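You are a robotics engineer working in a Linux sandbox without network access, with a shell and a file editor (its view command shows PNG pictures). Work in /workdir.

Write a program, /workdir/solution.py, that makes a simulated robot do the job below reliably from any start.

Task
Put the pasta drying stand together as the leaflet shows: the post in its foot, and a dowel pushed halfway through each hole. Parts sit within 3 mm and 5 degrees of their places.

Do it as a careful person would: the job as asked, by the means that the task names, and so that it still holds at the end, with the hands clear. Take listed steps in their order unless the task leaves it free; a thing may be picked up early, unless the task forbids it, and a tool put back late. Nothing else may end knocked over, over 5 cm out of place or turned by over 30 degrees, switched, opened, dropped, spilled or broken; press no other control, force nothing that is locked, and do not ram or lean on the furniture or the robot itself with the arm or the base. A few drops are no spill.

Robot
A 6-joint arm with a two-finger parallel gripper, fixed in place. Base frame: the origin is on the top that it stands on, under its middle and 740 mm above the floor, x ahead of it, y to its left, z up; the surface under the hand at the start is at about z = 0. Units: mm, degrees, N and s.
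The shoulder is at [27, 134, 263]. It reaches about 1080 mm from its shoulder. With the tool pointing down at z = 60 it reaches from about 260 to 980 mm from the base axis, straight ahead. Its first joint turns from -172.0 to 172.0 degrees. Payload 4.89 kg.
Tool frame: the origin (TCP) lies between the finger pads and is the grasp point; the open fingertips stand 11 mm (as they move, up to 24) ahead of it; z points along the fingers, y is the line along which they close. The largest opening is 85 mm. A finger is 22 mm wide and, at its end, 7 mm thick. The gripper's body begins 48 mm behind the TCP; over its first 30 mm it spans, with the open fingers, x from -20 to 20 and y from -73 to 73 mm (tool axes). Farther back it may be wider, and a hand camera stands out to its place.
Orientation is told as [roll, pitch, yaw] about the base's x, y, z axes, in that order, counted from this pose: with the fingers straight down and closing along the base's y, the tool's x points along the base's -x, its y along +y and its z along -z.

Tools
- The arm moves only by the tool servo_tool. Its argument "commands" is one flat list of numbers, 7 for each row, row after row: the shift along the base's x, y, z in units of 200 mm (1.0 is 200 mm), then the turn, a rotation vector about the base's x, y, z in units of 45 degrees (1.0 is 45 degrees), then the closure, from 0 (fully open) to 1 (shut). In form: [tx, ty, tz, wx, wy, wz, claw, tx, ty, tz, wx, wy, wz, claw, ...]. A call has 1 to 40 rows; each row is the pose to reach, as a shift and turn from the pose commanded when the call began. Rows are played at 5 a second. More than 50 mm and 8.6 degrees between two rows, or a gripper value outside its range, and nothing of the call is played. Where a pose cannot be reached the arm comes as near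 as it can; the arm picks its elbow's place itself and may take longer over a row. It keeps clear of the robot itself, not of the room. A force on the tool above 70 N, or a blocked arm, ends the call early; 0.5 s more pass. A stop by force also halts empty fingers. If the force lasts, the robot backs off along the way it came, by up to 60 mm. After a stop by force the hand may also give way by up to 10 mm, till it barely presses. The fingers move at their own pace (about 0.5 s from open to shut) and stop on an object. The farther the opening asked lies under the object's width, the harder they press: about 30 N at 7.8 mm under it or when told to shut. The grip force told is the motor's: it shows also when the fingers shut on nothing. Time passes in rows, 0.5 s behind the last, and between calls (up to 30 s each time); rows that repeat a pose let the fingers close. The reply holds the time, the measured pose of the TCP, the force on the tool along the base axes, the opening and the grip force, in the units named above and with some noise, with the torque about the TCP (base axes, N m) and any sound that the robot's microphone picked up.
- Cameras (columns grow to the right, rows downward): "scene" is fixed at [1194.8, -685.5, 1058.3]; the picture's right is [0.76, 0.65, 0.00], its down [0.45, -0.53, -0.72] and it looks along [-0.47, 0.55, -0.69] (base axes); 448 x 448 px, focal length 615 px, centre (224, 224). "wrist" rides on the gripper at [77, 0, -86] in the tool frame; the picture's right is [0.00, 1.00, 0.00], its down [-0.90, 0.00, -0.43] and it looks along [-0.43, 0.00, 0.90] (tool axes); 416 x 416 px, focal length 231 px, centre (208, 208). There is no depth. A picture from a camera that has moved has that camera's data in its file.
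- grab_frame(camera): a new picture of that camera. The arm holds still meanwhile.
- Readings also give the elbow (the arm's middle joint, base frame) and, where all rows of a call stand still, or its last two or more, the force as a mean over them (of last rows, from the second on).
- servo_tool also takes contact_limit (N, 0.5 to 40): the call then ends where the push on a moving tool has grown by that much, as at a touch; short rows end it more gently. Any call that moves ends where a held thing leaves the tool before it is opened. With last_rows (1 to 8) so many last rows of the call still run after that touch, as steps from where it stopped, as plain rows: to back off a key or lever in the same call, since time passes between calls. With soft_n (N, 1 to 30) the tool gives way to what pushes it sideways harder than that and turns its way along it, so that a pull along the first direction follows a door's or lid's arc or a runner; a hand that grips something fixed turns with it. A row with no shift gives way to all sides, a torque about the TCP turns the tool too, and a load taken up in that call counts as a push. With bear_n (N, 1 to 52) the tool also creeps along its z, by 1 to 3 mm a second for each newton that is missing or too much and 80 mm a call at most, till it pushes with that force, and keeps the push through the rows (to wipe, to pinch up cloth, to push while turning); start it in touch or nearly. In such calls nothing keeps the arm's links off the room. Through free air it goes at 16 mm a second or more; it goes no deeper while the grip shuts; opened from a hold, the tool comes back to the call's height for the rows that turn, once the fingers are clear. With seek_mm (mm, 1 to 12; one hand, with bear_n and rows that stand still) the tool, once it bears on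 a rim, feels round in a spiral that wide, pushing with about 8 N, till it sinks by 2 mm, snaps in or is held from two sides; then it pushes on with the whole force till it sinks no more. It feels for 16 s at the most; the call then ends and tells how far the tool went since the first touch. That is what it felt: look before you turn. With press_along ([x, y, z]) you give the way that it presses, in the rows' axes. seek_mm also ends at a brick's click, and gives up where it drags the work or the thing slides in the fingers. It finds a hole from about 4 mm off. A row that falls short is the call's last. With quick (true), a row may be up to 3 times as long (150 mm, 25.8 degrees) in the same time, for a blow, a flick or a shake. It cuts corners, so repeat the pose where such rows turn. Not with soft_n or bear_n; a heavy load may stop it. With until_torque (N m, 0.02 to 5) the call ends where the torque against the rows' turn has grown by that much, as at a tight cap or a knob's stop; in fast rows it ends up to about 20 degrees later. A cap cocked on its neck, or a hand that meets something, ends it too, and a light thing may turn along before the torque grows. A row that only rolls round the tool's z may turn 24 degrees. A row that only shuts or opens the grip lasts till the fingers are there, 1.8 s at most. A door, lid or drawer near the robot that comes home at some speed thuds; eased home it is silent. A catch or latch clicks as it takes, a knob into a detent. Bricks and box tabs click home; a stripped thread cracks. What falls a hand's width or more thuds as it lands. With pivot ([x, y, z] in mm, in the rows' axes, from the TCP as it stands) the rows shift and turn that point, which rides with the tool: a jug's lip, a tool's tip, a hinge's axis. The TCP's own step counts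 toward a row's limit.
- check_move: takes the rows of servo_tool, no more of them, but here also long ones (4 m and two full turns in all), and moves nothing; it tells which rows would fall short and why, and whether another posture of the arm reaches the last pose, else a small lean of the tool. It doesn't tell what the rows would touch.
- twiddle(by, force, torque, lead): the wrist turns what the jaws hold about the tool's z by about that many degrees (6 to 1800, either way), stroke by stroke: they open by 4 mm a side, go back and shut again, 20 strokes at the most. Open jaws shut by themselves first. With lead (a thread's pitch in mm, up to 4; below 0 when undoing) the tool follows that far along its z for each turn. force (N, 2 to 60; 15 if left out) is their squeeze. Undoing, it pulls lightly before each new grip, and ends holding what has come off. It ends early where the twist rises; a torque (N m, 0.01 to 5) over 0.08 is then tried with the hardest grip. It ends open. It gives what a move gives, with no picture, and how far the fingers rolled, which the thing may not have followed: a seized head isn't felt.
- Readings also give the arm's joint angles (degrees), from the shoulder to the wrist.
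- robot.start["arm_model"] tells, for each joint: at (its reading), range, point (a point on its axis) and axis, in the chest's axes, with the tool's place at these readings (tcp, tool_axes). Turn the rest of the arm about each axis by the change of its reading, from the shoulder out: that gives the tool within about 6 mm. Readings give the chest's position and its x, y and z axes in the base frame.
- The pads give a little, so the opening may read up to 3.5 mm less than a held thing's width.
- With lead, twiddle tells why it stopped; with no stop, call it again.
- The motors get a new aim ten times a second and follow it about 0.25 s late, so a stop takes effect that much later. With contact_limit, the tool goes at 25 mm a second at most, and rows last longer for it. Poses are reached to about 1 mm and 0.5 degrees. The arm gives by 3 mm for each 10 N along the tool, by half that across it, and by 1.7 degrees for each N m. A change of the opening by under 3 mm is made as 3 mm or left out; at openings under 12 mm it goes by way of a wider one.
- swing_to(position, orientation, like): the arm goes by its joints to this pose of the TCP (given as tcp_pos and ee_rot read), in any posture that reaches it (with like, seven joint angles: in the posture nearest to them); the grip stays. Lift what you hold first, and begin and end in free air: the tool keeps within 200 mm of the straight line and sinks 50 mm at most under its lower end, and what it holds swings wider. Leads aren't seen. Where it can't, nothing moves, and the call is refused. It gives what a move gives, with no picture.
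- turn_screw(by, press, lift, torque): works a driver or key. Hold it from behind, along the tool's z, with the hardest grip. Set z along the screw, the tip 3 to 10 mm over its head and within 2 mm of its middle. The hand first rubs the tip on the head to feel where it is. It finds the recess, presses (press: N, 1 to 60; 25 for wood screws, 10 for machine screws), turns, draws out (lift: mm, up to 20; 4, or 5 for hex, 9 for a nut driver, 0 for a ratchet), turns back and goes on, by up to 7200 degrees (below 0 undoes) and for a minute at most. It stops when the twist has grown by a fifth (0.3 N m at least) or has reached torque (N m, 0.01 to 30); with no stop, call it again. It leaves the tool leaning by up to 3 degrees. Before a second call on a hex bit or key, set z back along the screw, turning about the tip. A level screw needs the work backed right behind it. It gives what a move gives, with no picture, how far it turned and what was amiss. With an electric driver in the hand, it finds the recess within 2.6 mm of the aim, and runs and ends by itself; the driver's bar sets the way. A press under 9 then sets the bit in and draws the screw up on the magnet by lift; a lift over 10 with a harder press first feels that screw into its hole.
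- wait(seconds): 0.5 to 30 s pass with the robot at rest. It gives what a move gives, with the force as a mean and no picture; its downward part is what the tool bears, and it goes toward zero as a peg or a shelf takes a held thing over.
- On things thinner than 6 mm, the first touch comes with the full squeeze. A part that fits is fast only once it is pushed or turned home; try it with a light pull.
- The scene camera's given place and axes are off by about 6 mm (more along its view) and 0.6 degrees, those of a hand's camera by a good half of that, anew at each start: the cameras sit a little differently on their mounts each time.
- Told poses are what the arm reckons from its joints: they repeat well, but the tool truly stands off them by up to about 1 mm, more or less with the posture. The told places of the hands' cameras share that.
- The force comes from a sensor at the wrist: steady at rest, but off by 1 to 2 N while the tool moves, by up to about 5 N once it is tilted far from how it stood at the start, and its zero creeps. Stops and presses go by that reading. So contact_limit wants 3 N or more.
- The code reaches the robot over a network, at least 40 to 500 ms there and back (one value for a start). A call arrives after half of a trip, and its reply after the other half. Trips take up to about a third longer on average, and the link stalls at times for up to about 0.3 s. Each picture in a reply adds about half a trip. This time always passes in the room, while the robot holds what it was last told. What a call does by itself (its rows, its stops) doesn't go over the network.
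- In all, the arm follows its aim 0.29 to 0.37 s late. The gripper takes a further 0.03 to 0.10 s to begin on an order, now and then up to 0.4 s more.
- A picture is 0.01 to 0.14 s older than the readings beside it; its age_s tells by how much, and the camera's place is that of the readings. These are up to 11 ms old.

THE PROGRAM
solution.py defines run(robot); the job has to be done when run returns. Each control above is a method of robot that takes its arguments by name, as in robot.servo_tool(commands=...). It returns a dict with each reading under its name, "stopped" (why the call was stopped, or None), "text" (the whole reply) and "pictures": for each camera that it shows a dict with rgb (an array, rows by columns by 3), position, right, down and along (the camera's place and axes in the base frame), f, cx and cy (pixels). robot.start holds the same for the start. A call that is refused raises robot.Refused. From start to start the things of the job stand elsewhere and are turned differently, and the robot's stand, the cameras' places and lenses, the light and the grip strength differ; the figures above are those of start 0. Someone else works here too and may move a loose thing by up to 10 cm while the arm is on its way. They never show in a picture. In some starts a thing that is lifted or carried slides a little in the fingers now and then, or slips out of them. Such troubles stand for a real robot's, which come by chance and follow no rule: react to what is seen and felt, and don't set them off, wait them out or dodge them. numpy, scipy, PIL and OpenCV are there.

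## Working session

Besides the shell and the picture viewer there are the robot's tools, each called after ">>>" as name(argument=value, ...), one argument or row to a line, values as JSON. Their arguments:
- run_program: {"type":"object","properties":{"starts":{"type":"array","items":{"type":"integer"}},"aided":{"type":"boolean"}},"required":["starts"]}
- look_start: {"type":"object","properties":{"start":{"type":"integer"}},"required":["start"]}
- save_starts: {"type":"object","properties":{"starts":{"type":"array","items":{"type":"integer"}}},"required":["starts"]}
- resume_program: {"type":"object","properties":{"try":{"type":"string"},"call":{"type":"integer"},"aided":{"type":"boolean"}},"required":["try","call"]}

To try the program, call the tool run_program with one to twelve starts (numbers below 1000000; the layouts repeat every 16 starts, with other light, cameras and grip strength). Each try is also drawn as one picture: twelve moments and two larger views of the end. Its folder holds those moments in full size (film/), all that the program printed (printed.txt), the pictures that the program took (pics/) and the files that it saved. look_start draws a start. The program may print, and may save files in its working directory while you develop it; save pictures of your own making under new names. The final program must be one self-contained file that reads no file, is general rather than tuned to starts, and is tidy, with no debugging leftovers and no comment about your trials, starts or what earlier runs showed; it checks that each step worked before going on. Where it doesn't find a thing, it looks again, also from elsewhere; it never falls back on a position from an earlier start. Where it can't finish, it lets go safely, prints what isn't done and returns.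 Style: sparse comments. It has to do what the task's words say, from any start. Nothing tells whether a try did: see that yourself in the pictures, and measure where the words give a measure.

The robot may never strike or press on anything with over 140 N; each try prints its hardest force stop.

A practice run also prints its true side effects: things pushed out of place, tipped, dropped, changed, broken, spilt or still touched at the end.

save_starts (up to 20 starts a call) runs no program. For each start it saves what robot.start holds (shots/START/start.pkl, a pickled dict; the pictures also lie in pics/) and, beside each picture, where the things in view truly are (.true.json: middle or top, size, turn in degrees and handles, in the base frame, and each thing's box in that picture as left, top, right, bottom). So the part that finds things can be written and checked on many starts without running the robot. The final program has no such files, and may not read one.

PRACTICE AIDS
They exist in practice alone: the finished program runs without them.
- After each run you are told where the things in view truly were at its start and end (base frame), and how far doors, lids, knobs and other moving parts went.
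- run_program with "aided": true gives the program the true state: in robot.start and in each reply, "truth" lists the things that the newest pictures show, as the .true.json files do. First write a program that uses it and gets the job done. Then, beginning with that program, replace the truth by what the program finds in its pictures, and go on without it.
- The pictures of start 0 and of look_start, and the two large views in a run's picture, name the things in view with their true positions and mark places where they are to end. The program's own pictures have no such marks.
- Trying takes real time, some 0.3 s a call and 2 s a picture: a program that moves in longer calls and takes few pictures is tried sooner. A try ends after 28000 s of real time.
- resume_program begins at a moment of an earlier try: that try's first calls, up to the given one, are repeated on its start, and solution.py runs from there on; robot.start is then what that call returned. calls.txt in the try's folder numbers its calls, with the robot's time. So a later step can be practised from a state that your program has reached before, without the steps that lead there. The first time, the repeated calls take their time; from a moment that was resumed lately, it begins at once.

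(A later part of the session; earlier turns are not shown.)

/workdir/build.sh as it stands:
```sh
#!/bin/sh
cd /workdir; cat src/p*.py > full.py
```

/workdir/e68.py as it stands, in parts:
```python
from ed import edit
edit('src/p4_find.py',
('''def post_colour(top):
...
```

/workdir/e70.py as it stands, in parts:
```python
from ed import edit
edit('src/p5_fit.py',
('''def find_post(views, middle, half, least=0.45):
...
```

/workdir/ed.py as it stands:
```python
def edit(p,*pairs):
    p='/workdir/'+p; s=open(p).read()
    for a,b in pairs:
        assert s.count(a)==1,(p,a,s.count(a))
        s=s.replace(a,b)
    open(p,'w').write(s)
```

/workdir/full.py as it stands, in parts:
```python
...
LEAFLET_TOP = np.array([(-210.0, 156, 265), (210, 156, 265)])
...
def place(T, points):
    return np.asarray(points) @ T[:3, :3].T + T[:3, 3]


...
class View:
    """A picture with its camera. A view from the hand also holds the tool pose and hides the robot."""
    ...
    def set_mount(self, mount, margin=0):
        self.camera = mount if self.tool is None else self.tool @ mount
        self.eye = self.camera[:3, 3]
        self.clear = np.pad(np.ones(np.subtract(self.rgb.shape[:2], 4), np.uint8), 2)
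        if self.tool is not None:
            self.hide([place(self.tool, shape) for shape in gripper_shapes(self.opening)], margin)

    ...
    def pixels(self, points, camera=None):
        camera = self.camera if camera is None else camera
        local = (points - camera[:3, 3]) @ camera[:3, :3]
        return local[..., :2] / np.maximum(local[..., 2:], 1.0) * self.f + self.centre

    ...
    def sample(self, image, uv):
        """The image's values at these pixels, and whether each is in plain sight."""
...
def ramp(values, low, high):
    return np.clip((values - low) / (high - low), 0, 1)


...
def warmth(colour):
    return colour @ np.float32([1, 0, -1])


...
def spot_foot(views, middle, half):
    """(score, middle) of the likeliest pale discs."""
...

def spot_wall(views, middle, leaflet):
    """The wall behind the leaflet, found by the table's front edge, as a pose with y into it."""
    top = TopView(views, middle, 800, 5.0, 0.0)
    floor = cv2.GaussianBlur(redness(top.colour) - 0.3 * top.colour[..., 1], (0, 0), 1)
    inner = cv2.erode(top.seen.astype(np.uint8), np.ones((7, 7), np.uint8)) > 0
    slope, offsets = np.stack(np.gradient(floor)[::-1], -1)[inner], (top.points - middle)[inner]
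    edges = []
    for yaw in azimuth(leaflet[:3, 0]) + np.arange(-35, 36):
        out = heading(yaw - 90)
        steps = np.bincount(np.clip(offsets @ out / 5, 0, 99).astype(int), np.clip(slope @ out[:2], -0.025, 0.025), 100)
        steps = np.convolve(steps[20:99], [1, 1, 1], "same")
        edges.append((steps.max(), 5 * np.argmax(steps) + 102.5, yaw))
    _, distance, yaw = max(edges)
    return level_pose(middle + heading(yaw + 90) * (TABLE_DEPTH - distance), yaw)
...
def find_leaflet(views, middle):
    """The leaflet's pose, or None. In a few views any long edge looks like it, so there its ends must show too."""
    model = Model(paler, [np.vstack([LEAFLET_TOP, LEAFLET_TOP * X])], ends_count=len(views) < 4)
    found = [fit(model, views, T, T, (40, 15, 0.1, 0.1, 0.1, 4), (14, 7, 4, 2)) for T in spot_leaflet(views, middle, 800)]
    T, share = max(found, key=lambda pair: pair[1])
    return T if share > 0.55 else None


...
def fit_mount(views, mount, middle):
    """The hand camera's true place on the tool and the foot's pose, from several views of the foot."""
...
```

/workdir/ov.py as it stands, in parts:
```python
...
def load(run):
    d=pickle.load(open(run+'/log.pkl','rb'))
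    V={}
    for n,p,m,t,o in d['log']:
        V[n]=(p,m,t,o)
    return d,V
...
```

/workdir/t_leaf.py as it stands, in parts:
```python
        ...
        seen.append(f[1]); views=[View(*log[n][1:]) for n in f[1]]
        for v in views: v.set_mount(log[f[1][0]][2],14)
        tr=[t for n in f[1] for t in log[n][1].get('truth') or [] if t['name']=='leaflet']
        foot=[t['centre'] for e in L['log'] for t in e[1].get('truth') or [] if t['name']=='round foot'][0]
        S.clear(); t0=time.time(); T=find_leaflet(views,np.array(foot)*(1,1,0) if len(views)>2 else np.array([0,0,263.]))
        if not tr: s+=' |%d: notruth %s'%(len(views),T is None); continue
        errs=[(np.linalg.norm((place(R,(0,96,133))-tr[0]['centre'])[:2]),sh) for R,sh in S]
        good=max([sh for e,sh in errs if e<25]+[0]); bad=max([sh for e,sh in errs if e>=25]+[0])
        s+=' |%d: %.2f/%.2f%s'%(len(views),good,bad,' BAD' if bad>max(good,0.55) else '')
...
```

```bash
cd /workdir && python - <<'EOF'
s=open('t_leaf.py').read()
s=s.replace("""        for v in views: v.set_mount(log[f[1][0]][2],14)
        tr=[t for n in f[1] for t in log[n][1].get('truth') or [] if t['name']=='leaflet']
""","""        tr=[t for n in f[1] for t in log[n][1].get('truth') or [] if t['name']=='leaflet']
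        if not tr:
            c=[g for g in L['fits'] if g[0]=='LEAFLET' and len(g[1])>2 and g[1][0]>=f[1][0] and g[7]>0.65]
            c=[g for g in c if g[1]==c[0][1]]
            if c: tr=[dict(centre=place(max(c,key=lambda g:g[7])[6],(0,96,133)))]
""").replace("        S.clear();","""        m=log[f[1][0]][2]
        for v in views: v.set_mount(m,14)
        if len(views)>2: m=fit_mount(views,m,spot_foot(views,np.array(foot),600)[0][1])[0]
        for v in views: v.set_mount(m,14)
        S.clear();""")
open('t_leaf.py','w').write(s)
EOF
(python t_leaf.py '02[5-9]' > /tmp/a.txt & python t_leaf.py '03[0-4]' > /tmp/b.txt; wait); cat /tmp/a.txt /tmp/b.txt
```

```text
025_start71 |2: 0.00/0.43 |6: 0.72/0.64
025_start73 |2: 0.00/0.25 |6: 0.83/0.56
025_start78 |2: 0.61/0.43 |6: 0.78/0.51 |2: 0.48/0.54 |2: 0.57/0.56 |6: 0.88/0.75
025_start82 |2: 0.00/0.20 |6: 0.85/0.62
027_start80 |2: 0.20/0.20 |6: 0.87/0.74
027_start87 |2: 0.00/0.20 |6: 0.79/0.76
027_start90 |2: 0.78/0.56 |6: 0.79/0.61 |6: 0.90/0.64 |6: 0.85/0.58
027_start98 |2: 0.00/0.43 |6: 0.82/0.57
028_start80 |2: 0.20/0.20 |6: 0.92/0.72
028_start87 |2: 0.00/0.20 |6: 0.79/0.74
028_start90 |2: 0.74/0.56 |6: 0.83/0.60 |6: 0.86/0.64 |6: 0.88/0.58
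028_start98 |2: 0.00/0.41 |6: 0.82/0.49
029_start103 |2: 0.00/0.30 |6: 0.83/0.97 BAD
029_start106 |2: 0.88/0.50 |6: 0.88/0.60 |6: 0.79/0.59 |6: 0.90/0.60
029_start110 |2: 0.49/0.35 |6: 0.70/0.50 |6: 0.96/0.62
029_start114 |2: 0.00/0.43 |6: 0.81/0.60
030_start119 |2: 0.00/0.38 |6: 0.82/0.80
030_start120 |2: 0.00/0.20 |6: 0.76/0.64
030_start122 |2: 0.76/0.64 |6: 0.93/0.71 |6: 0.96/0.69
030_start130 |2: 0.00/0.20 |6: 0.83/0.64
031_start120 |2: 0.00/0.21 |6: 0.75/0.63
031_start129 |2: 0.84/0.48 |6: 0.73/0.55
031_start131 |2: 0.00/0.51 |6: 0.89/0.65 |2: 0.20/0.20 |6: 0.92/0.65 |2: 0.20/0.20 |6: 0.88/0.75
031_start132 |2: 0.87/0.54 |6: 0.89/0.64
032_start133 |2: 0.88/0.42 |6: 0.76/0.68
032_start134 |2: 0.20/0.40 |6: 0.95/0.58
032_start137 |2: 0.20/0.21 |6: 0.91/0.87
032_start145 |2: 0.65/0.54 |6: 0.84/0.62
033_start135 |2: 0.00/0.24 |6: 0.75/0.73
033_start139 |2: 0.00/0.32 |6: 0.91/0.83
033_start140 |2: 0.85/0.68 |6: 0.74/0.58
033_start141 |2: 0.20/0.34 |6: 0.88/0.67
033_start142 |2: 0.93/0.53 |6: 0.83/0.66 |6: 0.96/0.61
033_start143 |2: 0.00/0.20 |6: 0.74/0.49
033_start144 |2: 0.20/0.20 |6: 0.88/0.50 |2: 0.94/0.53 |6: 0.91/0.81
033_start146 |2: 0.00/0.20 |6: 0.81/0.60
034_start147 |2: 0.20/0.21 |6: 0.83/0.76
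034_start148 |2: 0.00/0.20 |6: 0.85/0.54
034_start149 |2: 0.93/0.67 |6: 0.85/0.69
034_start150 |2: 0.00/0.38 |6: 0.96/0.86
```

```bash
cd /workdir && cat > t_leaf2.py <<'EOF'
import sys,glob,pickle,re,time
from full import *
import full as F
np.set_printoptions(precision=0,suppress=True)
f0=F.fit; S=[]
def fit(*a):
    r=f0(*a); S.append(r); return r
F.fit=fit
out=[]
for d in sorted(glob.glob('runs/%s_start*'%sys.argv[1])):
    try: L=pickle.load(open(d+'/log.pkl','rb'))
    except Exception: continue
    log={e[0]:e for e in L['log']}; seen=[]
    for f in L['fits']:
        if f[0]!='LEAFLET' or f[1] in seen: continue
        seen.append(f[1]); views=[View(*log[n][1:]) for n in f[1]]
        tr=[t for n in f[1] for t in log[n][1].get('truth') or [] if t['name']=='leaflet']
        if not tr:
            c=[g for g in L['fits'] if g[0]=='LEAFLET' and len(g[1])>2 and g[1][0]>=f[1][0] and g[7]>0.65]
            c=[g for g in c if g[1]==c[0][1]]
            if c: tr=[dict(centre=place(max(c,key=lambda g:g[7])[6],(0,96,133)))]
        if not tr: continue
        foot=[t['centre'] for e in L['log'] for t in e[1].get('truth') or [] if t['name']=='round foot'][0]
        m=log[f[1][0]][2]
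        for v in views: v.set_mount(m,14)
        if len(views)>2: m=fit_mount(views,m,spot_foot(views,np.array(foot),600)[0][1])[0]
        for v in views: v.set_mount(m,14)
        S.clear(); T=find_leaflet(views,np.array(foot)*(1,1,0) if len(views)>2 else np.array([0,0,263.]))
        out.append((d,f[1],m,np.array(tr[0]['centre']),list(S)))
pickle.dump(out,open(sys.argv[2],'wb'))
EOF
(python t_leaf2.py '02[5-9]' /tmp/la.pkl & python t_leaf2.py '03[0-4]' /tmp/lb.pkl; wait); cat > t_leaf3.py <<'EOF'
import sys,pickle
from full import *
np.set_printoptions(precision=0,suppress=True)
D=pickle.load(open('/tmp/la.pkl','rb'))+pickle.load(open('/tmp/lb.pkl','rb'))
tiles=[]
for d,ns,m,c,S in D:
    if len(ns)==6 and d[5:] in('029_start103','030_start119'):
        log={e[0]:e for e in pickle.load(open(d+'/log.pkl','rb'))['log']}
        top=sorted(S,key=lambda p:-p[1])[:3]
        print(d,[(place(T,(0,96,133))-c,round(s,2)) for T,s in top])
        for n in ns[2:]:
            v=View(*log[n][1:]); v.set_mount(m,14); im=v.rgb.astype(np.uint8).copy()
            for (T,s),col in zip(top,((255,0,0),(0,200,0),(0,0,255))):
                q=v.pixels(place(T,np.vstack([LEAFLET_TOP,(LEAFLET_TOP*X)[::-1]])))
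                cv2.polylines(im,[np.clip(q,-3000,3000).astype(np.int32)],True,col,1)
            tiles.append(im)
cv2.imwrite('view/a.png',np.vstack([np.hstack(tiles[:4]),np.hstack(tiles[4:8])])[...,::-1])
EOF
python t_leaf3.py
```

```text
runs/029_start103 [(array([-878.,   53.,    0.]), 0.97), (array([-3.,  3.,  1.]), 0.83), (array([109.,   2.,   0.]), 0.82)]
runs/030_start119 [(array([-3.,  1.,  1.]), 0.82), (array([110.,   1.,   0.]), 0.8), (array([163.,   1.,   0.]), 0.61)]
```

View /workdir/view/a.png

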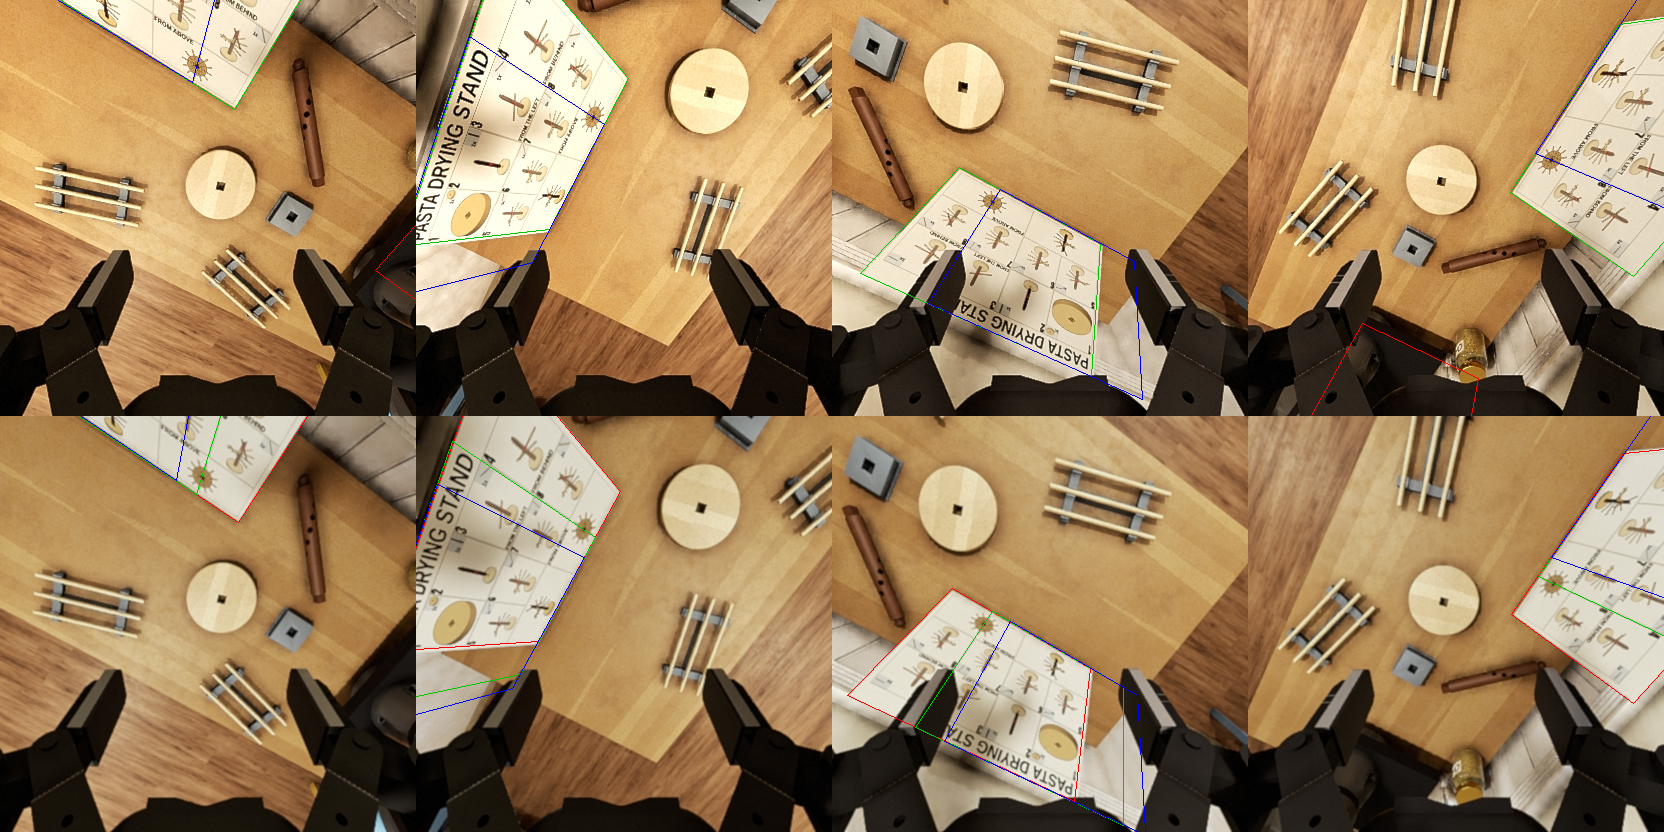

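```bash
cd /workdir && cat > t_leaf4.py <<'EOF'
import sys,pickle
from full import *
np.set_printoptions(precision=0,suppress=True)
D=pickle.load(open('/tmp/la.pkl','rb'))+pickle.load(open('/tmp/lb.pkl','rb'))
def corners(views,T):
    slope=np.multiply.outer([0.04,0.08,0.12,0.16],LEAFLET_TOP[1]*(0,1,1))
    spots=np.array([[slope+side*x*X for x in (198,226)] for side in (1,-1)])
    steps=[]
    for view in views:
        log,seen=view.sample(view.log,view.pixels(place(T,spots)))
        inside,outside=ramp(-warmth(log-view.table),0.1,0.35).mean(2).T
        steps+=list((inside-outside)[seen.all((1,2))])
    return sum(steps)/max(len(steps),2)
last=None
for d,ns,m,c,S in D:
    if d!=last: log={e[0]:e for e in pickle.load(open(d+'/log.pkl','rb'))['log']}; print('\n'+d[5:],end=' ')
    last=d
    views=[View(*log[n][1:]) for n in ns]
    for v in views: v.set_mount(m,14)
    R=[(np.linalg.norm((place(T,(0,96,133))-c)[:2]),s,corners(views,T)) for T,s in S]
    g=max([(s+k,s,k) for e,s,k in R if e<25]+[(0,0,0)]); b=max([(s+k,s,k,e) for e,s,k in R if e>=25])
    print('|%d: %.2f %.2f / %.2f %.2f (%.0f)'%(len(ns),*g[1:],*b[1:]),end=' ')
EOF
python t_leaf4.py
```

```text
025_start71 |2: 0.00 0.00 / 0.43 0.03 (112) |6: 0.72 1.00 / 0.64 -0.14 (110) 
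025_start73 |2: 0.00 0.00 / 0.16 0.50 (865) |6: 0.83 1.00 / 0.27 0.94 (829) 
025_start78 |2: 0.61 1.00 / 0.42 0.00 (376) |6: 0.78 0.95 / 0.36 0.36 (178) |2: 0.48 1.00 / 0.37 0.59 (161) |2: 0.57 0.92 / 0.35 0.67 (183) |6: 0.88 1.00 / 0.33 0.86 (152) 
025_start82 |2: 0.00 0.00 / 0.16 0.62 (225) |6: 0.85 1.00 / 0.35 1.00 (135) 
027_start80 |2: 0.20 0.40 / 0.20 0.50 (97) |6: 0.87 0.97 / 0.74 0.03 (115) 
027_start87 |2: 0.00 0.00 / 0.14 0.67 (514) |6: 0.79 1.00 / 0.30 0.50 (885) 
027_start90 |2: 0.78 0.89 / 0.48 0.17 (60) |6: 0.79 0.92 / 0.35 0.68 (516) |6: 0.90 0.97 / 0.51 1.00 (870) |6: 0.85 1.00 / 0.57 0.53 (144) 
027_start98 |2: 0.00 0.00 / 0.41 1.00 (155) |6: 0.82 1.00 / 0.28 1.00 (154) 
028_start80 |2: 0.20 0.45 / 0.20 0.50 (97) |6: 0.92 0.97 / 0.55 0.22 (525) 
028_start87 |2: 0.00 0.00 / 0.15 0.67 (513) |6: 0.79 1.00 / 0.74 -0.10 (112) 
028_start90 |2: 0.74 0.89 / 0.51 0.26 (55) |6: 0.83 0.87 / 0.58 0.49 (129) |6: 0.86 0.98 / 0.45 0.69 (505) |6: 0.88 1.00 / 0.58 0.52 (135) 
028_start98 |2: 0.00 0.00 / 0.41 1.00 (155) |6: 0.82 1.00 / 0.30 1.00 (152) 
029_start103 |2: 0.00 0.00 / 0.20 1.00 (332) |6: 0.83 1.00 / 0.97 0.00 (880) 
029_start106 |2: 0.88 0.87 / 0.35 0.30 (39) |6: 0.88 0.98 / 0.48 0.48 (129) |6: 0.79 0.88 / 0.42 0.63 (510) |6: 0.90 1.00 / 0.40 0.55 (131) 
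029_start110 |2: 0.49 1.00 / 0.20 0.19 (395) |6: 0.70 1.00 / 0.17 0.41 (150) |6: 0.96 1.00 / 0.53 0.98 (481) 
029_start114 |2: 0.00 0.00 / 0.43 1.00 (148) |6: 0.81 1.00 / 0.36 1.00 (154) 
030_start119 |2: 0.00 0.00 / 0.17 0.58 (472) |6: 0.82 1.00 / 0.35 0.58 (284) 
030_start120 |2: 0.00 0.00 / 0.10 1.00 (235) |6: 0.76 1.00 / 0.32 1.00 (249) 
030_start122 |2: 0.76 0.83 / 0.32 0.50 (401) |6: 0.93 0.92 / 0.58 0.58 (130) |6: 0.96 1.00 / 0.43 0.54 (493) 
030_start130 |2: 0.00 0.00 / 0.20 0.00 (1198) |6: 0.83 1.00 / 0.32 0.88 (286) 
031_start120 |2: 0.00 0.00 / 0.08 1.00 (204) |6: 0.75 1.00 / 0.31 0.90 (250) 
031_start129 |2: 0.84 0.86 / 0.48 0.03 (112) |6: 0.73 1.00 / 0.55 -0.00 (63) 
031_start131 |2: 0.00 0.00 / 0.29 0.87 (511) |6: 0.89 1.00 / 0.12 0.61 (99) |2: 0.20 1.00 / 0.20 0.62 (167) |6: 0.92 1.00 / 0.11 0.61 (129) |2: 0.20 1.00 / 0.15 0.75 (230) |6: 0.88 1.00 / 0.44 0.42 (277) 
031_start132 |2: 0.87 1.00 / 0.54 1.00 (153) |6: 0.89 1.00 / 0.25 0.86 (137) 
032_start133 |2: 0.88 1.00 / 0.20 0.98 (151) |6: 0.76 1.00 / 0.44 1.00 (156) 
032_start134 |2: 0.20 1.00 / 0.40 1.00 (152) |6: 0.95 1.00 / 0.29 0.88 (157) 
032_start137 |2: 0.20 0.00 / 0.21 0.26 (357) |6: 0.91 1.00 / 0.59 0.56 (130) 
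032_start145 |2: 0.65 1.00 / 0.20 0.71 (496) |6: 0.84 1.00 / 0.13 0.56 (156) 
033_start135 |2: 0.00 0.00 / 0.20 0.50 (873) |6: 0.75 1.00 / 0.53 0.44 (130) 
033_start139 |2: 0.00 0.00 / 0.20 1.00 (138) |6: 0.91 1.00 / 0.26 0.89 (175) 
033_start140 |2: 0.85 0.98 / 0.68 -0.09 (107) |6: 0.74 1.00 / 0.58 0.26 (503) 
033_start141 |2: 0.20 1.00 / 0.25 0.36 (207) |6: 0.88 1.00 / 0.67 -0.01 (109) 
033_start142 |2: 0.93 1.00 / 0.53 0.00 (37) |6: 0.83 1.00 / 0.49 0.50 (166) |6: 0.96 1.00 / 0.60 0.95 (469) 
033_start143 |2: 0.00 0.00 / 0.20 0.25 (373) |6: 0.74 1.00 / 0.49 0.04 (601) 
033_start144 |2: 0.20 0.50 / 0.20 0.26 (515) |6: 0.88 1.00 / 0.34 0.74 (162) |2: 0.94 0.89 / 0.53 0.61 (130) |6: 0.91 0.87 / 0.26 0.75 (70) 
033_start146 |2: 0.00 0.00 / 0.20 0.68 (466) |6: 0.81 1.00 / 0.40 0.99 (174) 
034_start147 |2: 0.20 1.00 / 0.21 0.59 (126) |6: 0.83 1.00 / 0.76 -0.02 (112) 
034_start148 |2: 0.00 0.00 / 0.20 0.51 (291) |6: 0.85 1.00 / 0.29 1.00 (130) 
034_start149 |2: 0.93 1.00 / 0.67 1.00 (156) |6: 0.85 1.00 / 0.48 1.00 (158) 
034_start150 |2: 0.00 0.00 / 0.38 0.55 (645) |6: 0.96 0.50 / 0.59 0.71 (132) 
```

```bash
cd /workdir && cat > e71.py <<'EOF'
from ed import edit
edit('src/p4_find.py',
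('''def spot_wall(views''','''def leaflet_corners(views, T):
    """How plainly the white card ends at the lower corners of pose T, from 0 to 1."""
    slope = np.multiply.outer([0.04, 0.08, 0.12, 0.16], LEAFLET_TOP[1] * (0, 1, 1))
    spots = np.array([[slope + side * x * X for x in (198, 226)] for side in (1, -1)])
    steps = []
    for view in views:
        log, seen = view.sample(view.log, view.pixels(place(T, spots)))
        inside, outside = ramp(-warmth(log - view.table), 0.1, 0.35).mean(2).T
        steps += list((inside - outside)[seen.all((1, 2))])
    return ramp(sum(steps) / max(len(steps), 2), 0, 0.45)


def spot_wall(views'''))
edit('src/p5_fit.py',
('''    T, share = max(found, key=lambda pair: pair[1])
    return T if share > 0.55 else None
''','''    T, share = max(((T, share * leaflet_corners(views, T)) for T, share in found), key=lambda pair: pair[1])
    return T if share > 0.63 else None
'''))
EOF
PYTHONPATH=. python e71.py; ./build.sh; cat > t_leaf5.py <<'EOF'
import pickle
from full import *
D=pickle.load(open('/tmp/la.pkl','rb'))+pickle.load(open('/tmp/lb.pkl','rb'))
last=None; res={}
for d,ns,m,c,S in D:
    if d!=last: log={e[0]:e for e in pickle.load(open(d+'/log.pkl','rb'))['log']}
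    last=d; views=[View(*log[n][1:]) for n in ns]
    for v in views: v.set_mount(m,14)
    T,s=max(((T,s*leaflet_corners(views,T)) for T,s in S),key=lambda p:p[1])
    e=np.linalg.norm((place(T,(0,96,133))-c)[:2])
    res.setdefault((len(ns),'none' if s<=.63 else 'ok' if e<25 else 'BAD'),[]).append(d[-3:])
for k,v in res.items(): print(k,len(v),v if k!=(6,'ok') else '')
EOF
python t_leaf5.py; python -c "
import full" && cat > solution.py <<'EOF'
import sys; sys.path.insert(0,'/workdir')
import dev
def run(robot): dev.run(robot,16,['post',0,2,4,5])
EOF
```

```text
(2, 'none') 33 ['t71', 't73', 't78', 't78', 't78', 't82', 't80', 't87', 't98', 't80', 't87', 't98', '103', '110', '114', '119', '120', '130', '120', '131', '131', '131', '134', '137', '135', '139', '141', '143', '144', '146', '147', '148', '150']
(6, 'ok') 53 
(2, 'ok') 12 ['t90', 't90', '106', '122', '129', '132', '133', '145', '140', '142', '144', '149']
```

>>> run_program(
  starts=[148,151,152,153,154,158],
  aided=true,
)

```text
start 148: the program ran to its end; ended at 1325 s after 541 calls; force stops 0; side effects: none; picture: runs/035_start148/film.png
truly, at the start (base frame, mm): round foot middle [125.0, -552.0, 14.0], turned -81.0 degrees; drilled post middle [19.0, -447.0, 17.0], turned 90.0 degrees; dowel middle [216.0, -851.0, 21.0], turned 74.0 degrees; dowel middle [171.0, -839.0, 21.0], turned 74.0 degrees; dowel middle [127.0, -827.0, 21.0], turned 74.0 degrees; dowel middle [266.0, -246.0, 21.0], turned 101.0 degrees; dowel middle [219.0, -255.0, 21.0], turned 101.0 degrees; dowel middle [176.0, -263.0, 21.0], turned 101.0 degrees; dowel rest middle [220.0, -255.0, 11.0], turned 101.0 degrees
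truly, at the end (base frame, mm): round foot middle [125.0, -551.0, 14.0], turned -81.0 degrees; drilled post middle [124.0, -551.0, 148.0], turned -81.0 degrees; dowel middle [124.0, -551.0, 128.0], turned 100.0 degrees; dowel middle [124.0, -551.0, 152.0], turned 130.0 degrees; dowel middle [125.0, -551.0, 200.0], turned 9.0 degrees; dowel middle [124.0, -551.0, 248.0], turned -111.0 degrees; dowel middle [124.0, -551.0, 224.0], turned -141.0 degrees; dowel middle [124.0, -551.0, 176.0], turned -21.0 degrees
post: the arm was stopped on its way (test drop)
dowel 1: the arm was stopped on its way (test drop)
dowel 3: the arm was stopped on its way (test drop)
dowel 5: the arm was stopped on its way (test drop)
dowel 5: the fingers met something
dowel 5: the fingers met something
dowel 6: the arm was stopped on its way (test drop)
The stand is assembled.
real time 1197 s, cpu 102 s

start 151: the program ran to its end; ended at 1433 s after 602 calls; force stops 0; side effects: none; picture: runs/035_start151/film.png
truly, at the start (base frame, mm): round foot middle [555.0, 16.0, 14.0], turned -73.0 degrees; drilled post middle [448.0, -201.0, 17.0], turned 46.0 degrees; dowel middle [809.0, 246.0, 21.0], turned -163.0 degrees; dowel middle [823.0, 201.0, 21.0], turned -163.0 degrees; dowel middle [836.0, 158.0, 21.0], turned -163.0 degrees; dowel middle [354.0, 277.0, 21.0], turned 165.0 degrees; dowel middle [342.0, 232.0, 21.0], turned 165.0 degrees; dowel middle [330.0, 189.0, 21.0], turned 165.0 degrees; dowel rest middle [342.0, 232.0, 11.0], turned 165.0 degrees
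truly, at the end (base frame, mm): round foot middle [560.0, 14.0, 14.0], turned -72.0 degrees; drilled post middle [560.0, 14.0, 148.0], turned 108.0 degrees; dowel middle [560.0, 14.0, 176.0], turned 168.0 degrees; dowel middle [560.0, 13.0, 152.0], turned 139.0 degrees; dowel middle [560.0, 13.0, 128.0], turned -71.0 degrees; dowel middle [560.0, 15.0, 224.0], turned 48.0 degrees; dowel middle [559.0, 14.0, 200.0], turned 18.0 degrees; dowel middle [560.0, 14.0, 248.0], turned 78.0 degrees
post: the arm was stopped on its way (test drop)
dowel 1: the arm was stopped on its way (test drop)
dowel 3: the arm was stopped on its way (test drop)
dowel 5: the arm was stopped on its way (test drop)
dowel 5: the arm was stopped on its way (stopped in row 11: the held thing left the tool; the commanded pose is now the measured one)
dowel 6: the arm was stopped on its way (test drop)
dowel 6: the arm was stopped on its way (stopped in row 6: the held thing left the tool; the commanded pose is now the measured one)
dowel 6: it did not come up
The stand is assembled.
real time 1369 s, cpu 137 s

start 152: the program ran to its end; ended at 2530 s after 906 calls; force stops 0; side effects: none; picture: runs/035_start152/film.png
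truly, at the start (base frame, mm): round foot middle [5.0, -553.0, 14.0], turned -92.0 degrees; drilled post middle [267.0, -344.0, 17.0], turned 9.0 degrees; dowel middle [132.0, -839.0, 21.0], turned 89.0 degrees; dowel middle [85.0, -838.0, 21.0], turned 89.0 degrees; dowel middle [40.0, -837.0, 21.0], turned 89.0 degrees; dowel middle [183.0, -294.0, 21.0], turned 90.0 degrees; dowel middle [136.0, -294.0, 21.0], turned 90.0 degrees; dowel middle [91.0, -294.0, 21.0], turned 90.0 degrees; leaflet middle [-198.0, -654.0, 133.0], turned 90.0 degrees; dowel rest middle [85.0, -838.0, 11.0], turned 89.0 degrees; post block middle [-5.0, -360.0, 13.0], turned 90.0 degrees; dowel rest middle [136.0, -294.0, 11.0], turned 90.0 degrees
truly, at the end (base frame, mm): round foot middle [11.0, -550.0, 14.0], turned -93.0 degrees; drilled post middle [11.0, -550.0, 148.0], turned 177.0 degrees; dowel middle [12.0, -550.0, 152.0], turned 27.0 degrees; dowel middle [12.0, -551.0, 176.0], turned -123.0 degrees; dowel middle [12.0, -550.0, 200.0], turned 87.0 degrees; dowel middle [11.0, -550.0, 224.0], turned -63.0 degrees; dowel middle [12.0, -550.0, 128.0], turned 177.0 degrees; dowel middle [11.0, -550.0, 248.0], turned 147.0 degrees
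post: the arm was stopped on its way (test drop)
dowel 1: the arm was stopped on its way (test drop)
dowel 3: the arm was stopped on its way (test drop)
dowel 5: the arm was stopped on its way (test drop)
dowel 6: no loose dowel was found within reach
dowel 6: no loose dowel was found within reach
dowel 6: no loose dowel was found within reach
dowel 6: no loose dowel was found within reach
dowel 6: no loose dowel was found within reach
dowel 6: no loose dowel was found within reach
dowel 6: no loose dowel was found within reach
dowel 6: no loose dowel was found within reach
dowel 6: the arm was stopped on its way (test drop)
The stand is assembled.
real time 2336 s, cpu 343 s

start 153: the program ran to its end; ended at 1164 s after 518 calls; force stops 0; side effects: none; picture: runs/035_start153/film.png
truly, at the start (base frame, mm): round foot middle [144.0, -531.0, 14.0], turned 83.0 degrees; drilled post middle [-53.0, -414.0, 17.0], turned -152.0 degrees; dowel middle [267.0, -788.0, 21.0], turned 81.0 degrees; dowel middle [221.0, -780.0, 21.0], turned 81.0 degrees; dowel middle [177.0, -773.0, 21.0], turned 81.0 degrees; dowel middle [273.0, -235.0, 21.0], turned 84.0 degrees; dowel middle [226.0, -230.0, 21.0], turned 84.0 degrees; dowel middle [182.0, -225.0, 21.0], turned 84.0 degrees; post block middle [-5.0, -310.0, 13.0], turned 90.0 degrees; dowel rest middle [221.0, -780.0, 11.0], turned 81.0 degrees; leaflet middle [-164.0, -838.0, 133.0], turned 103.0 degrees; dowel rest middle [227.0, -230.0, 11.0], turned 84.0 degrees
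truly, at the end (base frame, mm): round foot middle [127.0, -533.0, 14.0], turned 84.0 degrees; drilled post middle [127.0, -534.0, 148.0], turned -96.0 degrees; dowel middle [127.0, -534.0, 128.0], turned 82.0 degrees; dowel middle [128.0, -533.0, 152.0], turned 114.0 degrees; dowel middle [129.0, -533.0, 200.0], turned 174.0 degrees; dowel middle [127.0, -533.0, 224.0], turned -156.0 degrees; dowel middle [127.0, -534.0, 248.0], turned 54.0 degrees; dowel middle [127.0, -533.0, 176.0], turned -36.0 degrees
post: the arm was stopped on its way (test drop)
post: the post is not where it was
dowel 1: the arm was stopped on its way (test drop)
dowel 3: the arm was stopped on its way (test drop)
dowel 5: the arm was stopped on its way (test drop)
dowel 6: the arm was stopped on its way (test drop)
The stand is assembled.
real time 1170 s, cpu 101 s

start 154: the program ran to its end; ended at 1322 s after 570 calls; force stops 0; side effects: none; picture: runs/035_start154/film.png
truly, at the start (base frame, mm): round foot middle [537.0, -108.0, 14.0], turned -83.0 degrees; drilled post middle [686.0, -30.0, 17.0], turned 165.0 degrees; dowel middle [312.0, -385.0, 21.0], turned -10.0 degrees; dowel middle [320.0, -339.0, 21.0], turned -10.0 degrees; dowel middle [328.0, -295.0, 21.0], turned -10.0 degrees; dowel middle [854.0, -313.0, 21.0], turned -9.0 degrees; dowel middle [861.0, -266.0, 21.0], turned -9.0 degrees; dowel middle [869.0, -222.0, 21.0], turned -9.0 degrees; orzo jar middle [930.0, 195.0, 63.0], turned 10.0 degrees; post block middle [740.0, -95.0, 13.0], turned 0.0 degrees; durum flour bag middle [1070.0, 185.0, 90.0], turned -8.0 degrees; leaflet middle [372.0, 115.0, 133.0], turned -3.0 degrees
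truly, at the end (base frame, mm): round foot middle [528.0, -106.0, 14.0], turned -83.0 degrees; drilled post middle [528.0, -106.0, 148.0], turned 97.0 degrees; dowel middle [538.0, -98.0, 224.0], turned -143.0 degrees; dowel middle [320.0, -340.0, 21.0], turned -10.0 degrees; dowel middle [527.0, -107.0, 248.0], turned -113.0 degrees; dowel middle [527.0, -104.0, 152.0], turned 127.0 degrees; dowel middle [527.0, -106.0, 200.0], turned -174.0 degrees; dowel middle [528.0, -107.0, 128.0], turned 98.0 degrees
post: the arm was stopped on its way (test drop)
dowel 1: the arm was stopped on its way (test drop)
dowel 1: it did not come up
dowel 3: the arm was stopped on its way (test drop)
dowel 3: the dowel was not seen in its hole
dowel 3: the dowel was not seen in its hole
dowel 3: the dowel was not seen in its hole
dowel 3: the dowel was not seen in its hole
dowel 5: the dowel is not where it was
dowel 5: the arm was stopped on its way (test drop)
dowel 6: the arm was stopped on its way (test drop)
last check: the dowel was not seen in its hole
last check: the dowel was not seen in its hole
last check: the dowel was not seen in its hole
Not done: the last check
real time 1236 s, cpu 110 s

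start 158: the program ran to its end; ended at 1964 s after 769 calls; force stops 1, the hardest at 74 N; side effects: none; picture: runs/035_start158/film.png
truly, at the start (base frame, mm): round foot middle [533.0, -296.0, 14.0], turned -22.0 degrees; drilled post middle [780.0, -345.0, 17.0], turned 71.0 degrees; dowel middle [271.0, -396.0, 21.0], turned 3.0 degrees; dowel middle [269.0, -349.0, 21.0], turned 3.0 degrees; dowel middle [267.0, -304.0, 21.0], turned 3.0 degrees; dowel middle [827.0, -277.0, 21.0], turned 2.0 degrees; dowel middle [825.0, -230.0, 21.0], turned 2.0 degrees; dowel middle [824.0, -185.0, 21.0], turned 2.0 degrees; orzo jar middle [930.0, 195.0, 63.0], turned 10.0 degrees; post block middle [740.0, -95.0, 13.0], turned 0.0 degrees; durum flour bag middle [1070.0, 185.0, 90.0], turned -8.0 degrees; dowel rest middle [825.0, -231.0, 11.0], turned 2.0 degrees; leaflet middle [418.0, 11.0, 133.0], turned -6.0 degrees
truly, at the end (base frame, mm): round foot middle [524.0, -297.0, 14.0], turned -22.0 degrees; drilled post middle [524.0, -297.0, 148.0], turned -112.0 degrees; dowel middle [524.0, -297.0, 176.0], turned 129.0 degrees; dowel middle [524.0, -297.0, 224.0], turned -173.0 degrees; dowel middle [525.0, -297.0, 200.0], turned 158.0 degrees; dowel middle [524.0, -297.0, 128.0], turned -112.0 degrees; dowel middle [524.0, -296.0, 152.0], turned -82.0 degrees; dowel middle [126.0, -171.0, 5.0], turned -123.0 degrees
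post: the arm was stopped on its way (test drop)
dowel 1: the arm was stopped on its way (test drop)
dowel 3: the arm was stopped on its way (test drop)
dowel 5: the arm was stopped on its way (test drop)
dowel 6: no loose dowel was found within reach
dowel 6: no loose dowel was found within reach
dowel 6: no loose dowel was found within reach
dowel 6: no loose dowel was found within reach
dowel 6: no loose dowel was found within reach
dowel 6: no loose dowel was found within reach
dowel 6: no loose dowel was found within reach
dowel 6: no loose dowel was found within reach
dowel 6: no loose dowel was found within reach
dowel 6: no loose dowel was found within reach
Not done: dowel 6
real time 1798 s, cpu 300 s
```

```bash
cd /workdir && sed -n '/TEST DROP 2/,/fill_hole \[3\]/p' runs/035_start154/out.txt | cut -c1-190 | grep -v "note_spill\|> release\|> let_go\|plan_move\|fit DISC\|fit STAND\|fit SEATED" | sed 's/stopped in row \([0-9]*\).*\[.tcp_pos/row \1 tcp/' | head -75
```

```text
      TEST DROP 2 [ 494.3 -250.5  213.8]
      #229 STOP test drop ['tcp_pos: [545.5, -265.8, 229.0]', 'ft_force: [0.2, -0.2, 1.2]', 'mean force: [0.05, -0.18, 1.15]', 'grip_width: 0.0', 'joint angles: [-40.3, 25.4, 0.0, 88.1, 91.1
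      !! the arm was stopped on its way (test drop)
    !! the arm was stopped on its way (test drop)
  !! the arm was stopped on its way (test drop)
> fill_hole [2] #231 506s
  > insert_dowel [2] #231 506s
    > take_dowel [2] #231 506s
      > locate_dowel [2] #231 506s
        > plan_dowel [2] #232 507s
        > look_round [] #232 507s
        > plan_dowel [2] #242 529s
          = [ 316.6 -341.3   21. ] ((0, -12), 130) slope 0.0 draw [0. 0. 2.]
        > look_across [] #245 537s
        find_dowels [245, 247] [ 327.8 -295.6   21. ]ERR [-0.2 -0.6  0. ] yaw | [ 505.4 -256.2   10.9]ERR [ 0.4 -2.2  5.9] yaw | [ 319.3 -340.    21. ]ERR [-0.7 -1.   0. ] yaw 
        > plan_dowel [2] #247 541s
          = [ 505.4 -256.2   10.9] ((0, -12), 130) slope -2.3 draw [0. 0. 2.]
      fit DOWEL_SIDES [250] share 0.94 moved [-0.   1.5 -0.2] [-0.  -0.  -0.7] ERR [ 0.7 -0.7  5.7] yaw 165.6/-14.4 true -15.0 tilt 92.3 true 12
      > take [10.0] #250 546s
        #251 [ 440.3 -238.4   58.6] F [-0.   1.3 -0.6] w 23.9 T [-0.21, -0.07, -0.09]
        #252 [ 453.8 -242.3   27.1] F [0.2 1.3 0.1] w 23.9 T [-0.23, 0.02, -0.08]
        #253 [ 453.8 -242.3   27.1] F [0.1 1.4 0.2] w 10.1 T [-0.24, -0.04, -0.1]
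        #254 [ 453.8 -241.8  101.4] F [-0.3  1.  -0.3] w 10.1 T [-0.15, -0.03, -0.07]
    > aim [2, 0, -12] #254 553s
      > look_at_held_dowel [] #257 568s
        fit HELD_DOWEL [257] share 0.67 moved [ 0.  -1.3  1.8] [ 0.9 -3.7  0. ] ERR [-2.7  0.6 13.5] yaw 76.5/157.3 true 157.0 tilt 88.0 true 5
        fit HELD_DOWEL [257] share 0.85 moved [ 0.  -1.1  1.7] [ 0.5 -1.4 -0. ] ERR [ 1.  -1.  11.5] yaw 65.6/157.2 true 157.0 tilt 90.3 true 5
    > push [-12, -24, 130.0] #258 570s
      #259 [ 724.3 -190.8  196.4] F [ 0.1 -0.1  0.2] w 10.1 T [0.03, -0.04, 0.0]
      #260 [ 724.3 -190.7  196.4] F [ 0.1 -0.1  0.2] w 10.1 T [0.04, -0.04, 0.0]
      #261 [ 715.1 -186.8  195.9] F [ 0.1 -0.6  0.1] w 10.1 T [0.1, -0.11, -0.02]
      #262 [ 706.2 -183.6  196.1] F [ 2.1 -1.2  0.4] w 10.1 T [0.08, -0.16, -0.08]
      #263 [ 715.1 -186.3  195.6] F [-0.3  0.1  0.5] w 10.1 T [0.02, -0.12, 0.01]
      = -14.0
    > check_stand [2] #264 581s
    > aim [2, 0, -12] #267 590s
      > look_at_held_dowel [] #269 598s
        fit HELD_DOWEL [269] share 0.77 moved [-0.  -0.3  1. ] [ 0.5 -1.3 -0. ] ERR [-1.  -0.5 12.6] yaw 63.0/156.2 true 156.0 tilt 90.7 true 7
    > check_stand [2] #269 598s
    > aim [2, 0, -24] #272 609s
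      > look_at_held_dowel [] #274 617s
        fit HELD_DOWEL [274] share 0.61 moved [-0.  -0.1  1.2] [ 0.3 -2.6  0. ] ERR [-3.7 -3.  15.1] yaw 68.1/157.0 true 155.0 tilt 89.5 true 17
        fit HELD_DOWEL [274] share 0.51 moved [ 0.  -0.1  2.4] [ 0.2 -1.2  0. ] ERR [-0.9 -3.8 14. ] yaw 64.6/156.5 true 155.0 tilt 90.9 true 17
        fit HELD_DOWEL [274] share 0.53 moved [ 0.   0.  -0.4] [ 0.  -0.7 -0. ] ERR [-5.8 -1.7 13.5] yaw 63.5/156.5 true 155.0 tilt 91.4 true 17
        fit HELD_DOWEL [274] share 0.34 moved [-0.  -0.1  0.6] [ 0.3 -1.9  0. ] ERR [ 4.3 -6.2 14.6] yaw 66.4/156.7 true 155.0 tilt 90.2 true 17
        fit HELD_DOWEL [274] share 0.51 moved [ 0.  -0.1 -4.3] [ 0.1 -1.   0. ] ERR [-5.9 -1.7 13.8] yaw 64.2/156.5 true 155.0 tilt 91.0 true 17
        fit HELD_DOWEL [274] share 0.63 moved [-0.   0.   0.3] [ 0.   2.3 -0. ] ERR [-2.8 -3.1 13.5] yaw 63.4/156.5 true 155.0 tilt 91.4 true 17
        fit HELD_DOWEL [274] share 0.47 moved [-0.  -0.1  4. ] [ 0.8 -1.4  0. ] ERR [-2.7 -3.6 16.3] yaw 72.4/157.3 true 155.0 tilt 87.7 true 17
        fit HELD_DOWEL [274] share 0.59 moved [-0.  -0.1 -2.5] [ 0.5 -0.7  0. ] ERR [-4.1 -3.1 16.2] yaw 70.7/157.3 true 155.0 tilt 88.4 true 17
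        fit HELD_DOWEL [274] share 0.40 moved [-0.  -0.1  0.9] [ 0.8 -1.7  0. ] ERR [ 3.9 -6.5 16.5] yaw 73.2/157.4 true 155.0 tilt 87.4 true 17
        fit HELD_DOWEL [274] share 0.51 moved [-0.  -0.2 -2.8] [ 0.7 -0.6  0. ] ERR [-7.4 -1.5 16.4] yaw 70.7/157.1 true 155.0 tilt 88.4 true 17
        fit HELD_DOWEL [274] share 0.63 moved [-0.  -0.1  0.5] [ 0.1 -4.  -0. ] ERR [-2.9 -3.  13.9] yaw 64.3/156.5 true 155.0 tilt 91.0 true 17
        fit HELD_DOWEL [274] share 0.65 moved [-0.  -0.1  4.5] [ 0.1 -4.1 -0. ] ERR [-2.9 -2.9 13.9] yaw 64.4/156.5 true 155.0 tilt 91.0 true 17
        fit HELD_DOWEL [274] share 0.52 moved [ 0.  -0.1 -0.3] [ 0.1 -3.7 -0. ] ERR [-5.8 -1.6 13.6] yaw 63.6/156.4 true 155.0 tilt 91.3 true 17
        fit HELD_DOWEL [274] share 0.40 moved [-0.  -0.   2.3] [ 0.7 -7.1  0. ] ERR [ 2.6 -5.9 16. ] yaw 71.7/157.3 true 155.0 tilt 88.0 true 17
        fit HELD_DOWEL [274] share 0.28 moved [0.  0.1 0.2] [-0.2 -2.5  0. ] ERR [-9.9  0.3 12.2] yaw 60.5/156.2 true 155.0 tilt 92.5 true 17
        fit HELD_DOWEL [274] share 0.64 moved [-0.  -0.1  0.5] [0.1 4.9 0. ] ERR [-2.9 -3.  13.9] yaw 64.4/156.6 true 155.0 tilt 90.9 true 17
        fit HELD_DOWEL [274] share 0.31 moved [-0.   0.1 -0.3] [0.3 2.8 0. ] ERR [ 1.2 -5.5 15.4] yaw 69.5/157.3 true 155.0 tilt 89.0 true 17
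        fit HELD_DOWEL [274] share 0.48 moved [-0.   0.9 -1.5] [-0.3 -0.4 -0. ] ERR [-5.8 -5.2 17.7] yaw 77.5/159.2 true 155.0 tilt 86.2 true 17
        fit HELD_DOWEL [274] share 0.47 moved [-0.  -0.1  1.4] [0.8 1.6 0. ] ERR [ 3.5 -6.2 16.3] yaw 72.5/157.3 true 155.0 tilt 87.7 true 17
        fit HELD_DOWEL [274] share 0.54 moved [-0.   0.3 -2.9] [0.  2.6 0. ] ERR [-7.6 -2.4 15.7] yaw 70.1/157.6 true 155.0 tilt 88.9 true 17
        fit HELD_DOWEL [274] share 0.53 moved [-0.  -0.1  3.7] [ 0.2 -6.9 -0. ] ERR [-5.8 -1.6 13.7] yaw 63.9/156.5 true 155.0 tilt 91.1 true 17
        fit HELD_DOWEL [274] share 0.76 moved [0.  0.1 3.3] [-0.3 -4.6  0. ] ERR [-1.6 -3.2 12. ] yaw 58.4/155.9 true 155.0 tilt 93.4 true 17
    > check_stand [2] #274 618s
    > aim [2, 0, 24] #277 631s
      > look_at_held_dowel [] #280 643s
        fit HELD_DOWEL [280] share 0.72 moved [ 0.  -0.2  0.3] [0.1 2.4 0. ] ERR [ 2.9  5.9 10.7] yaw -103.3/157.2 true 160.0 tilt 94.3 true 34
        fit HELD_DOWEL [280] share 0.27 moved [ 0.  -0.1 -1.4] [0.1 1.9 0. ] ERR [ 8.   3.7 11.4] yaw -104.5/157.0 true 160.0 tilt 93.8 true 34
        fit HELD_DOWEL [280] share 0.73 moved [ 0.  -0.2 -3.6] [0.1 2.4 0. ] ERR [ 2.7  5.8 10.6] yaw -103.4/157.2 true 160.0 tilt 94.2 true 34
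        fit HELD_DOWEL [280] share 0.28 moved [ 0.  -0.1 -2.2] [0.2 1.9 0. ] ERR [12.5  1.9 11.7] yaw -104.6/157.0 true 160.0 tilt 93.8 true 34
        fit HELD_DOWEL [280] share 0.60 moved [ 0.  -0.3 -1.3] [ 0.8 -1.2  0. ] ERR [-2.3 10.3 13. ] yaw -112.1/155.1 true 160.0 tilt 91.2 true 34
        fit HELD_DOWEL [280] share 0.39 moved [ 0.   0.2 -0.4] [0.2 1.7 0. ] ERR [ 3.8  6.5 13.6] yaw -112.3/155.6 true 160.0 tilt 90.9 true 34
        fit HELD_DOWEL [280] share 0.36 moved [-0.   0.6  1.7] [ 0.1 -1.8  0. ] ERR [ 5.7  6.2 16.1] yaw -120.8/154.3 true 160.0 tilt 87.7 true 34
        fit HELD_DOWEL [280] share 0.57 moved [-0.   0.3 -1.6] [0.1 1.8 0. ] ERR [ 1.1  7.4 13.6] yaw -112.2/155.8 true 160.0 tilt 90.9 true 34
        fit HELD_DOWEL [280] share 0.38 moved [-0.   0.5  0.4] [ 0.2 -2.2  0. ] ERR [10.6  4.3 16.2] yaw -122.0/154.0 true 160.0 tilt 87.3 true 34
```

```bash
cd /workdir && grep -n "STOP" runs/035_start158/out.txt | grep -v "test drop\|as much as was asked" | cut -c1-420; n=$(grep -n "STOP" runs/035_start158/out.txt | grep -v "test drop\|as much as was asked" | head -1 | cut -d: -f1); sed -n "$((n-12)),$((n+8))p" runs/035_start158/out.txt | cut -c1-200
```

```text
501:        #389 STOP stopped in row 3: the force on the tool passed its limit at 74 N (the readings are from after the stop); the commanded pose is now the measured one ['tcp_pos: [372.0, -200.9, 26.1]', 'ft_force: [1.6, -0.2, -0.4]', 'mean force: [0.23, 0.35, 4.22]', 'grip_width: 9.9', 'joint angles: [-62.7, 24.7, 0.0, 150.2, 177.1, 77.9, -78.8]', 'stops so far: 1, the hardest at 74 N', 'stopped in row 3: the force
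        > release [24.0] #375 808s
      > locate_dowel [4] #377 810s
        > plan_dowel [4] #378 811s
          = [ 352.  -206.5    4.7] ((180, 0), 35) slope -0.0 draw [0. 0. 2.]
        > look_across [] #380 821s
        find_dowels [380, 383] [ 352.4 -206.4    5. ]ERR [-0.6 -0.4  0. ] yaw 
        > plan_dowel [4] #383 827s
          = [ 352.4 -206.4    5. ] ((180, 0), 35) slope -0.0 draw [0. 0. 2.]
      fit DOWEL_SIDES [386] share 1.00 moved [ 0.  -0.3  0.1] [ 0. -0. -0.] ERR [-0.5 -0.7  0.1] yaw 16.1/16.1 true 16.0 tilt 90.0 true 99
      > take [10.0] #386 838s
        #387 [ 365.9 -202.8   59.1] F [ 1.1 -0.2 -0.6] w 24.7 T [0.05, 0.07, 0.02]
        #388 [ 372.5 -200.9   25.7] F [0.7 0.2 0.2] w 24.7 T [-0.03, 0.1, 0.01]
        #389 STOP stopped in row 3: the force on the tool passed its limit at 74 N (the readings are from after the stop); the commanded pose is now the measured one ['tcp_pos: [372.0, -200.9, 26.1]',
        #390 [ 372.4 -201.9  101.9] F [ 0.8 -0.1 -0.7] w 9.9 T [0.04, 0.12, 0.01]
    > aim [4, 180, 0] #390 847s
      > look_at_held_dowel [] #393 866s
        fit HELD_DOWEL [393] share 0.88 moved [ 0.  -0.4 -0. ] [-0.1  0.2 -0. ] ERR [-0.1 -0.3  0.7] yaw 7.5/-172.4 true -172.0 tilt 92.2 true 98
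      fit SEATED_POST [393] share 0.68 moved [-0.   0.4  0.6] [ 0.3 -0.   0. ] ERR [-0.9 -0.7  0.1] yaw -112.5/91.5 true -112.0 tilt 0.1 true 0
    > push [0, -24, 30] #394 868s
      #395 [ 663.5 -279.7  249.5] F [ 0.6 -0.7  1.1] w 9.9 T [0.08, 0.02, -0.01]
      #396 [ 663.5 -279.7  249.5] F [ 0.6 -0.7  1.1] w 9.9 T [0.07, 0.01, -0.01]
```

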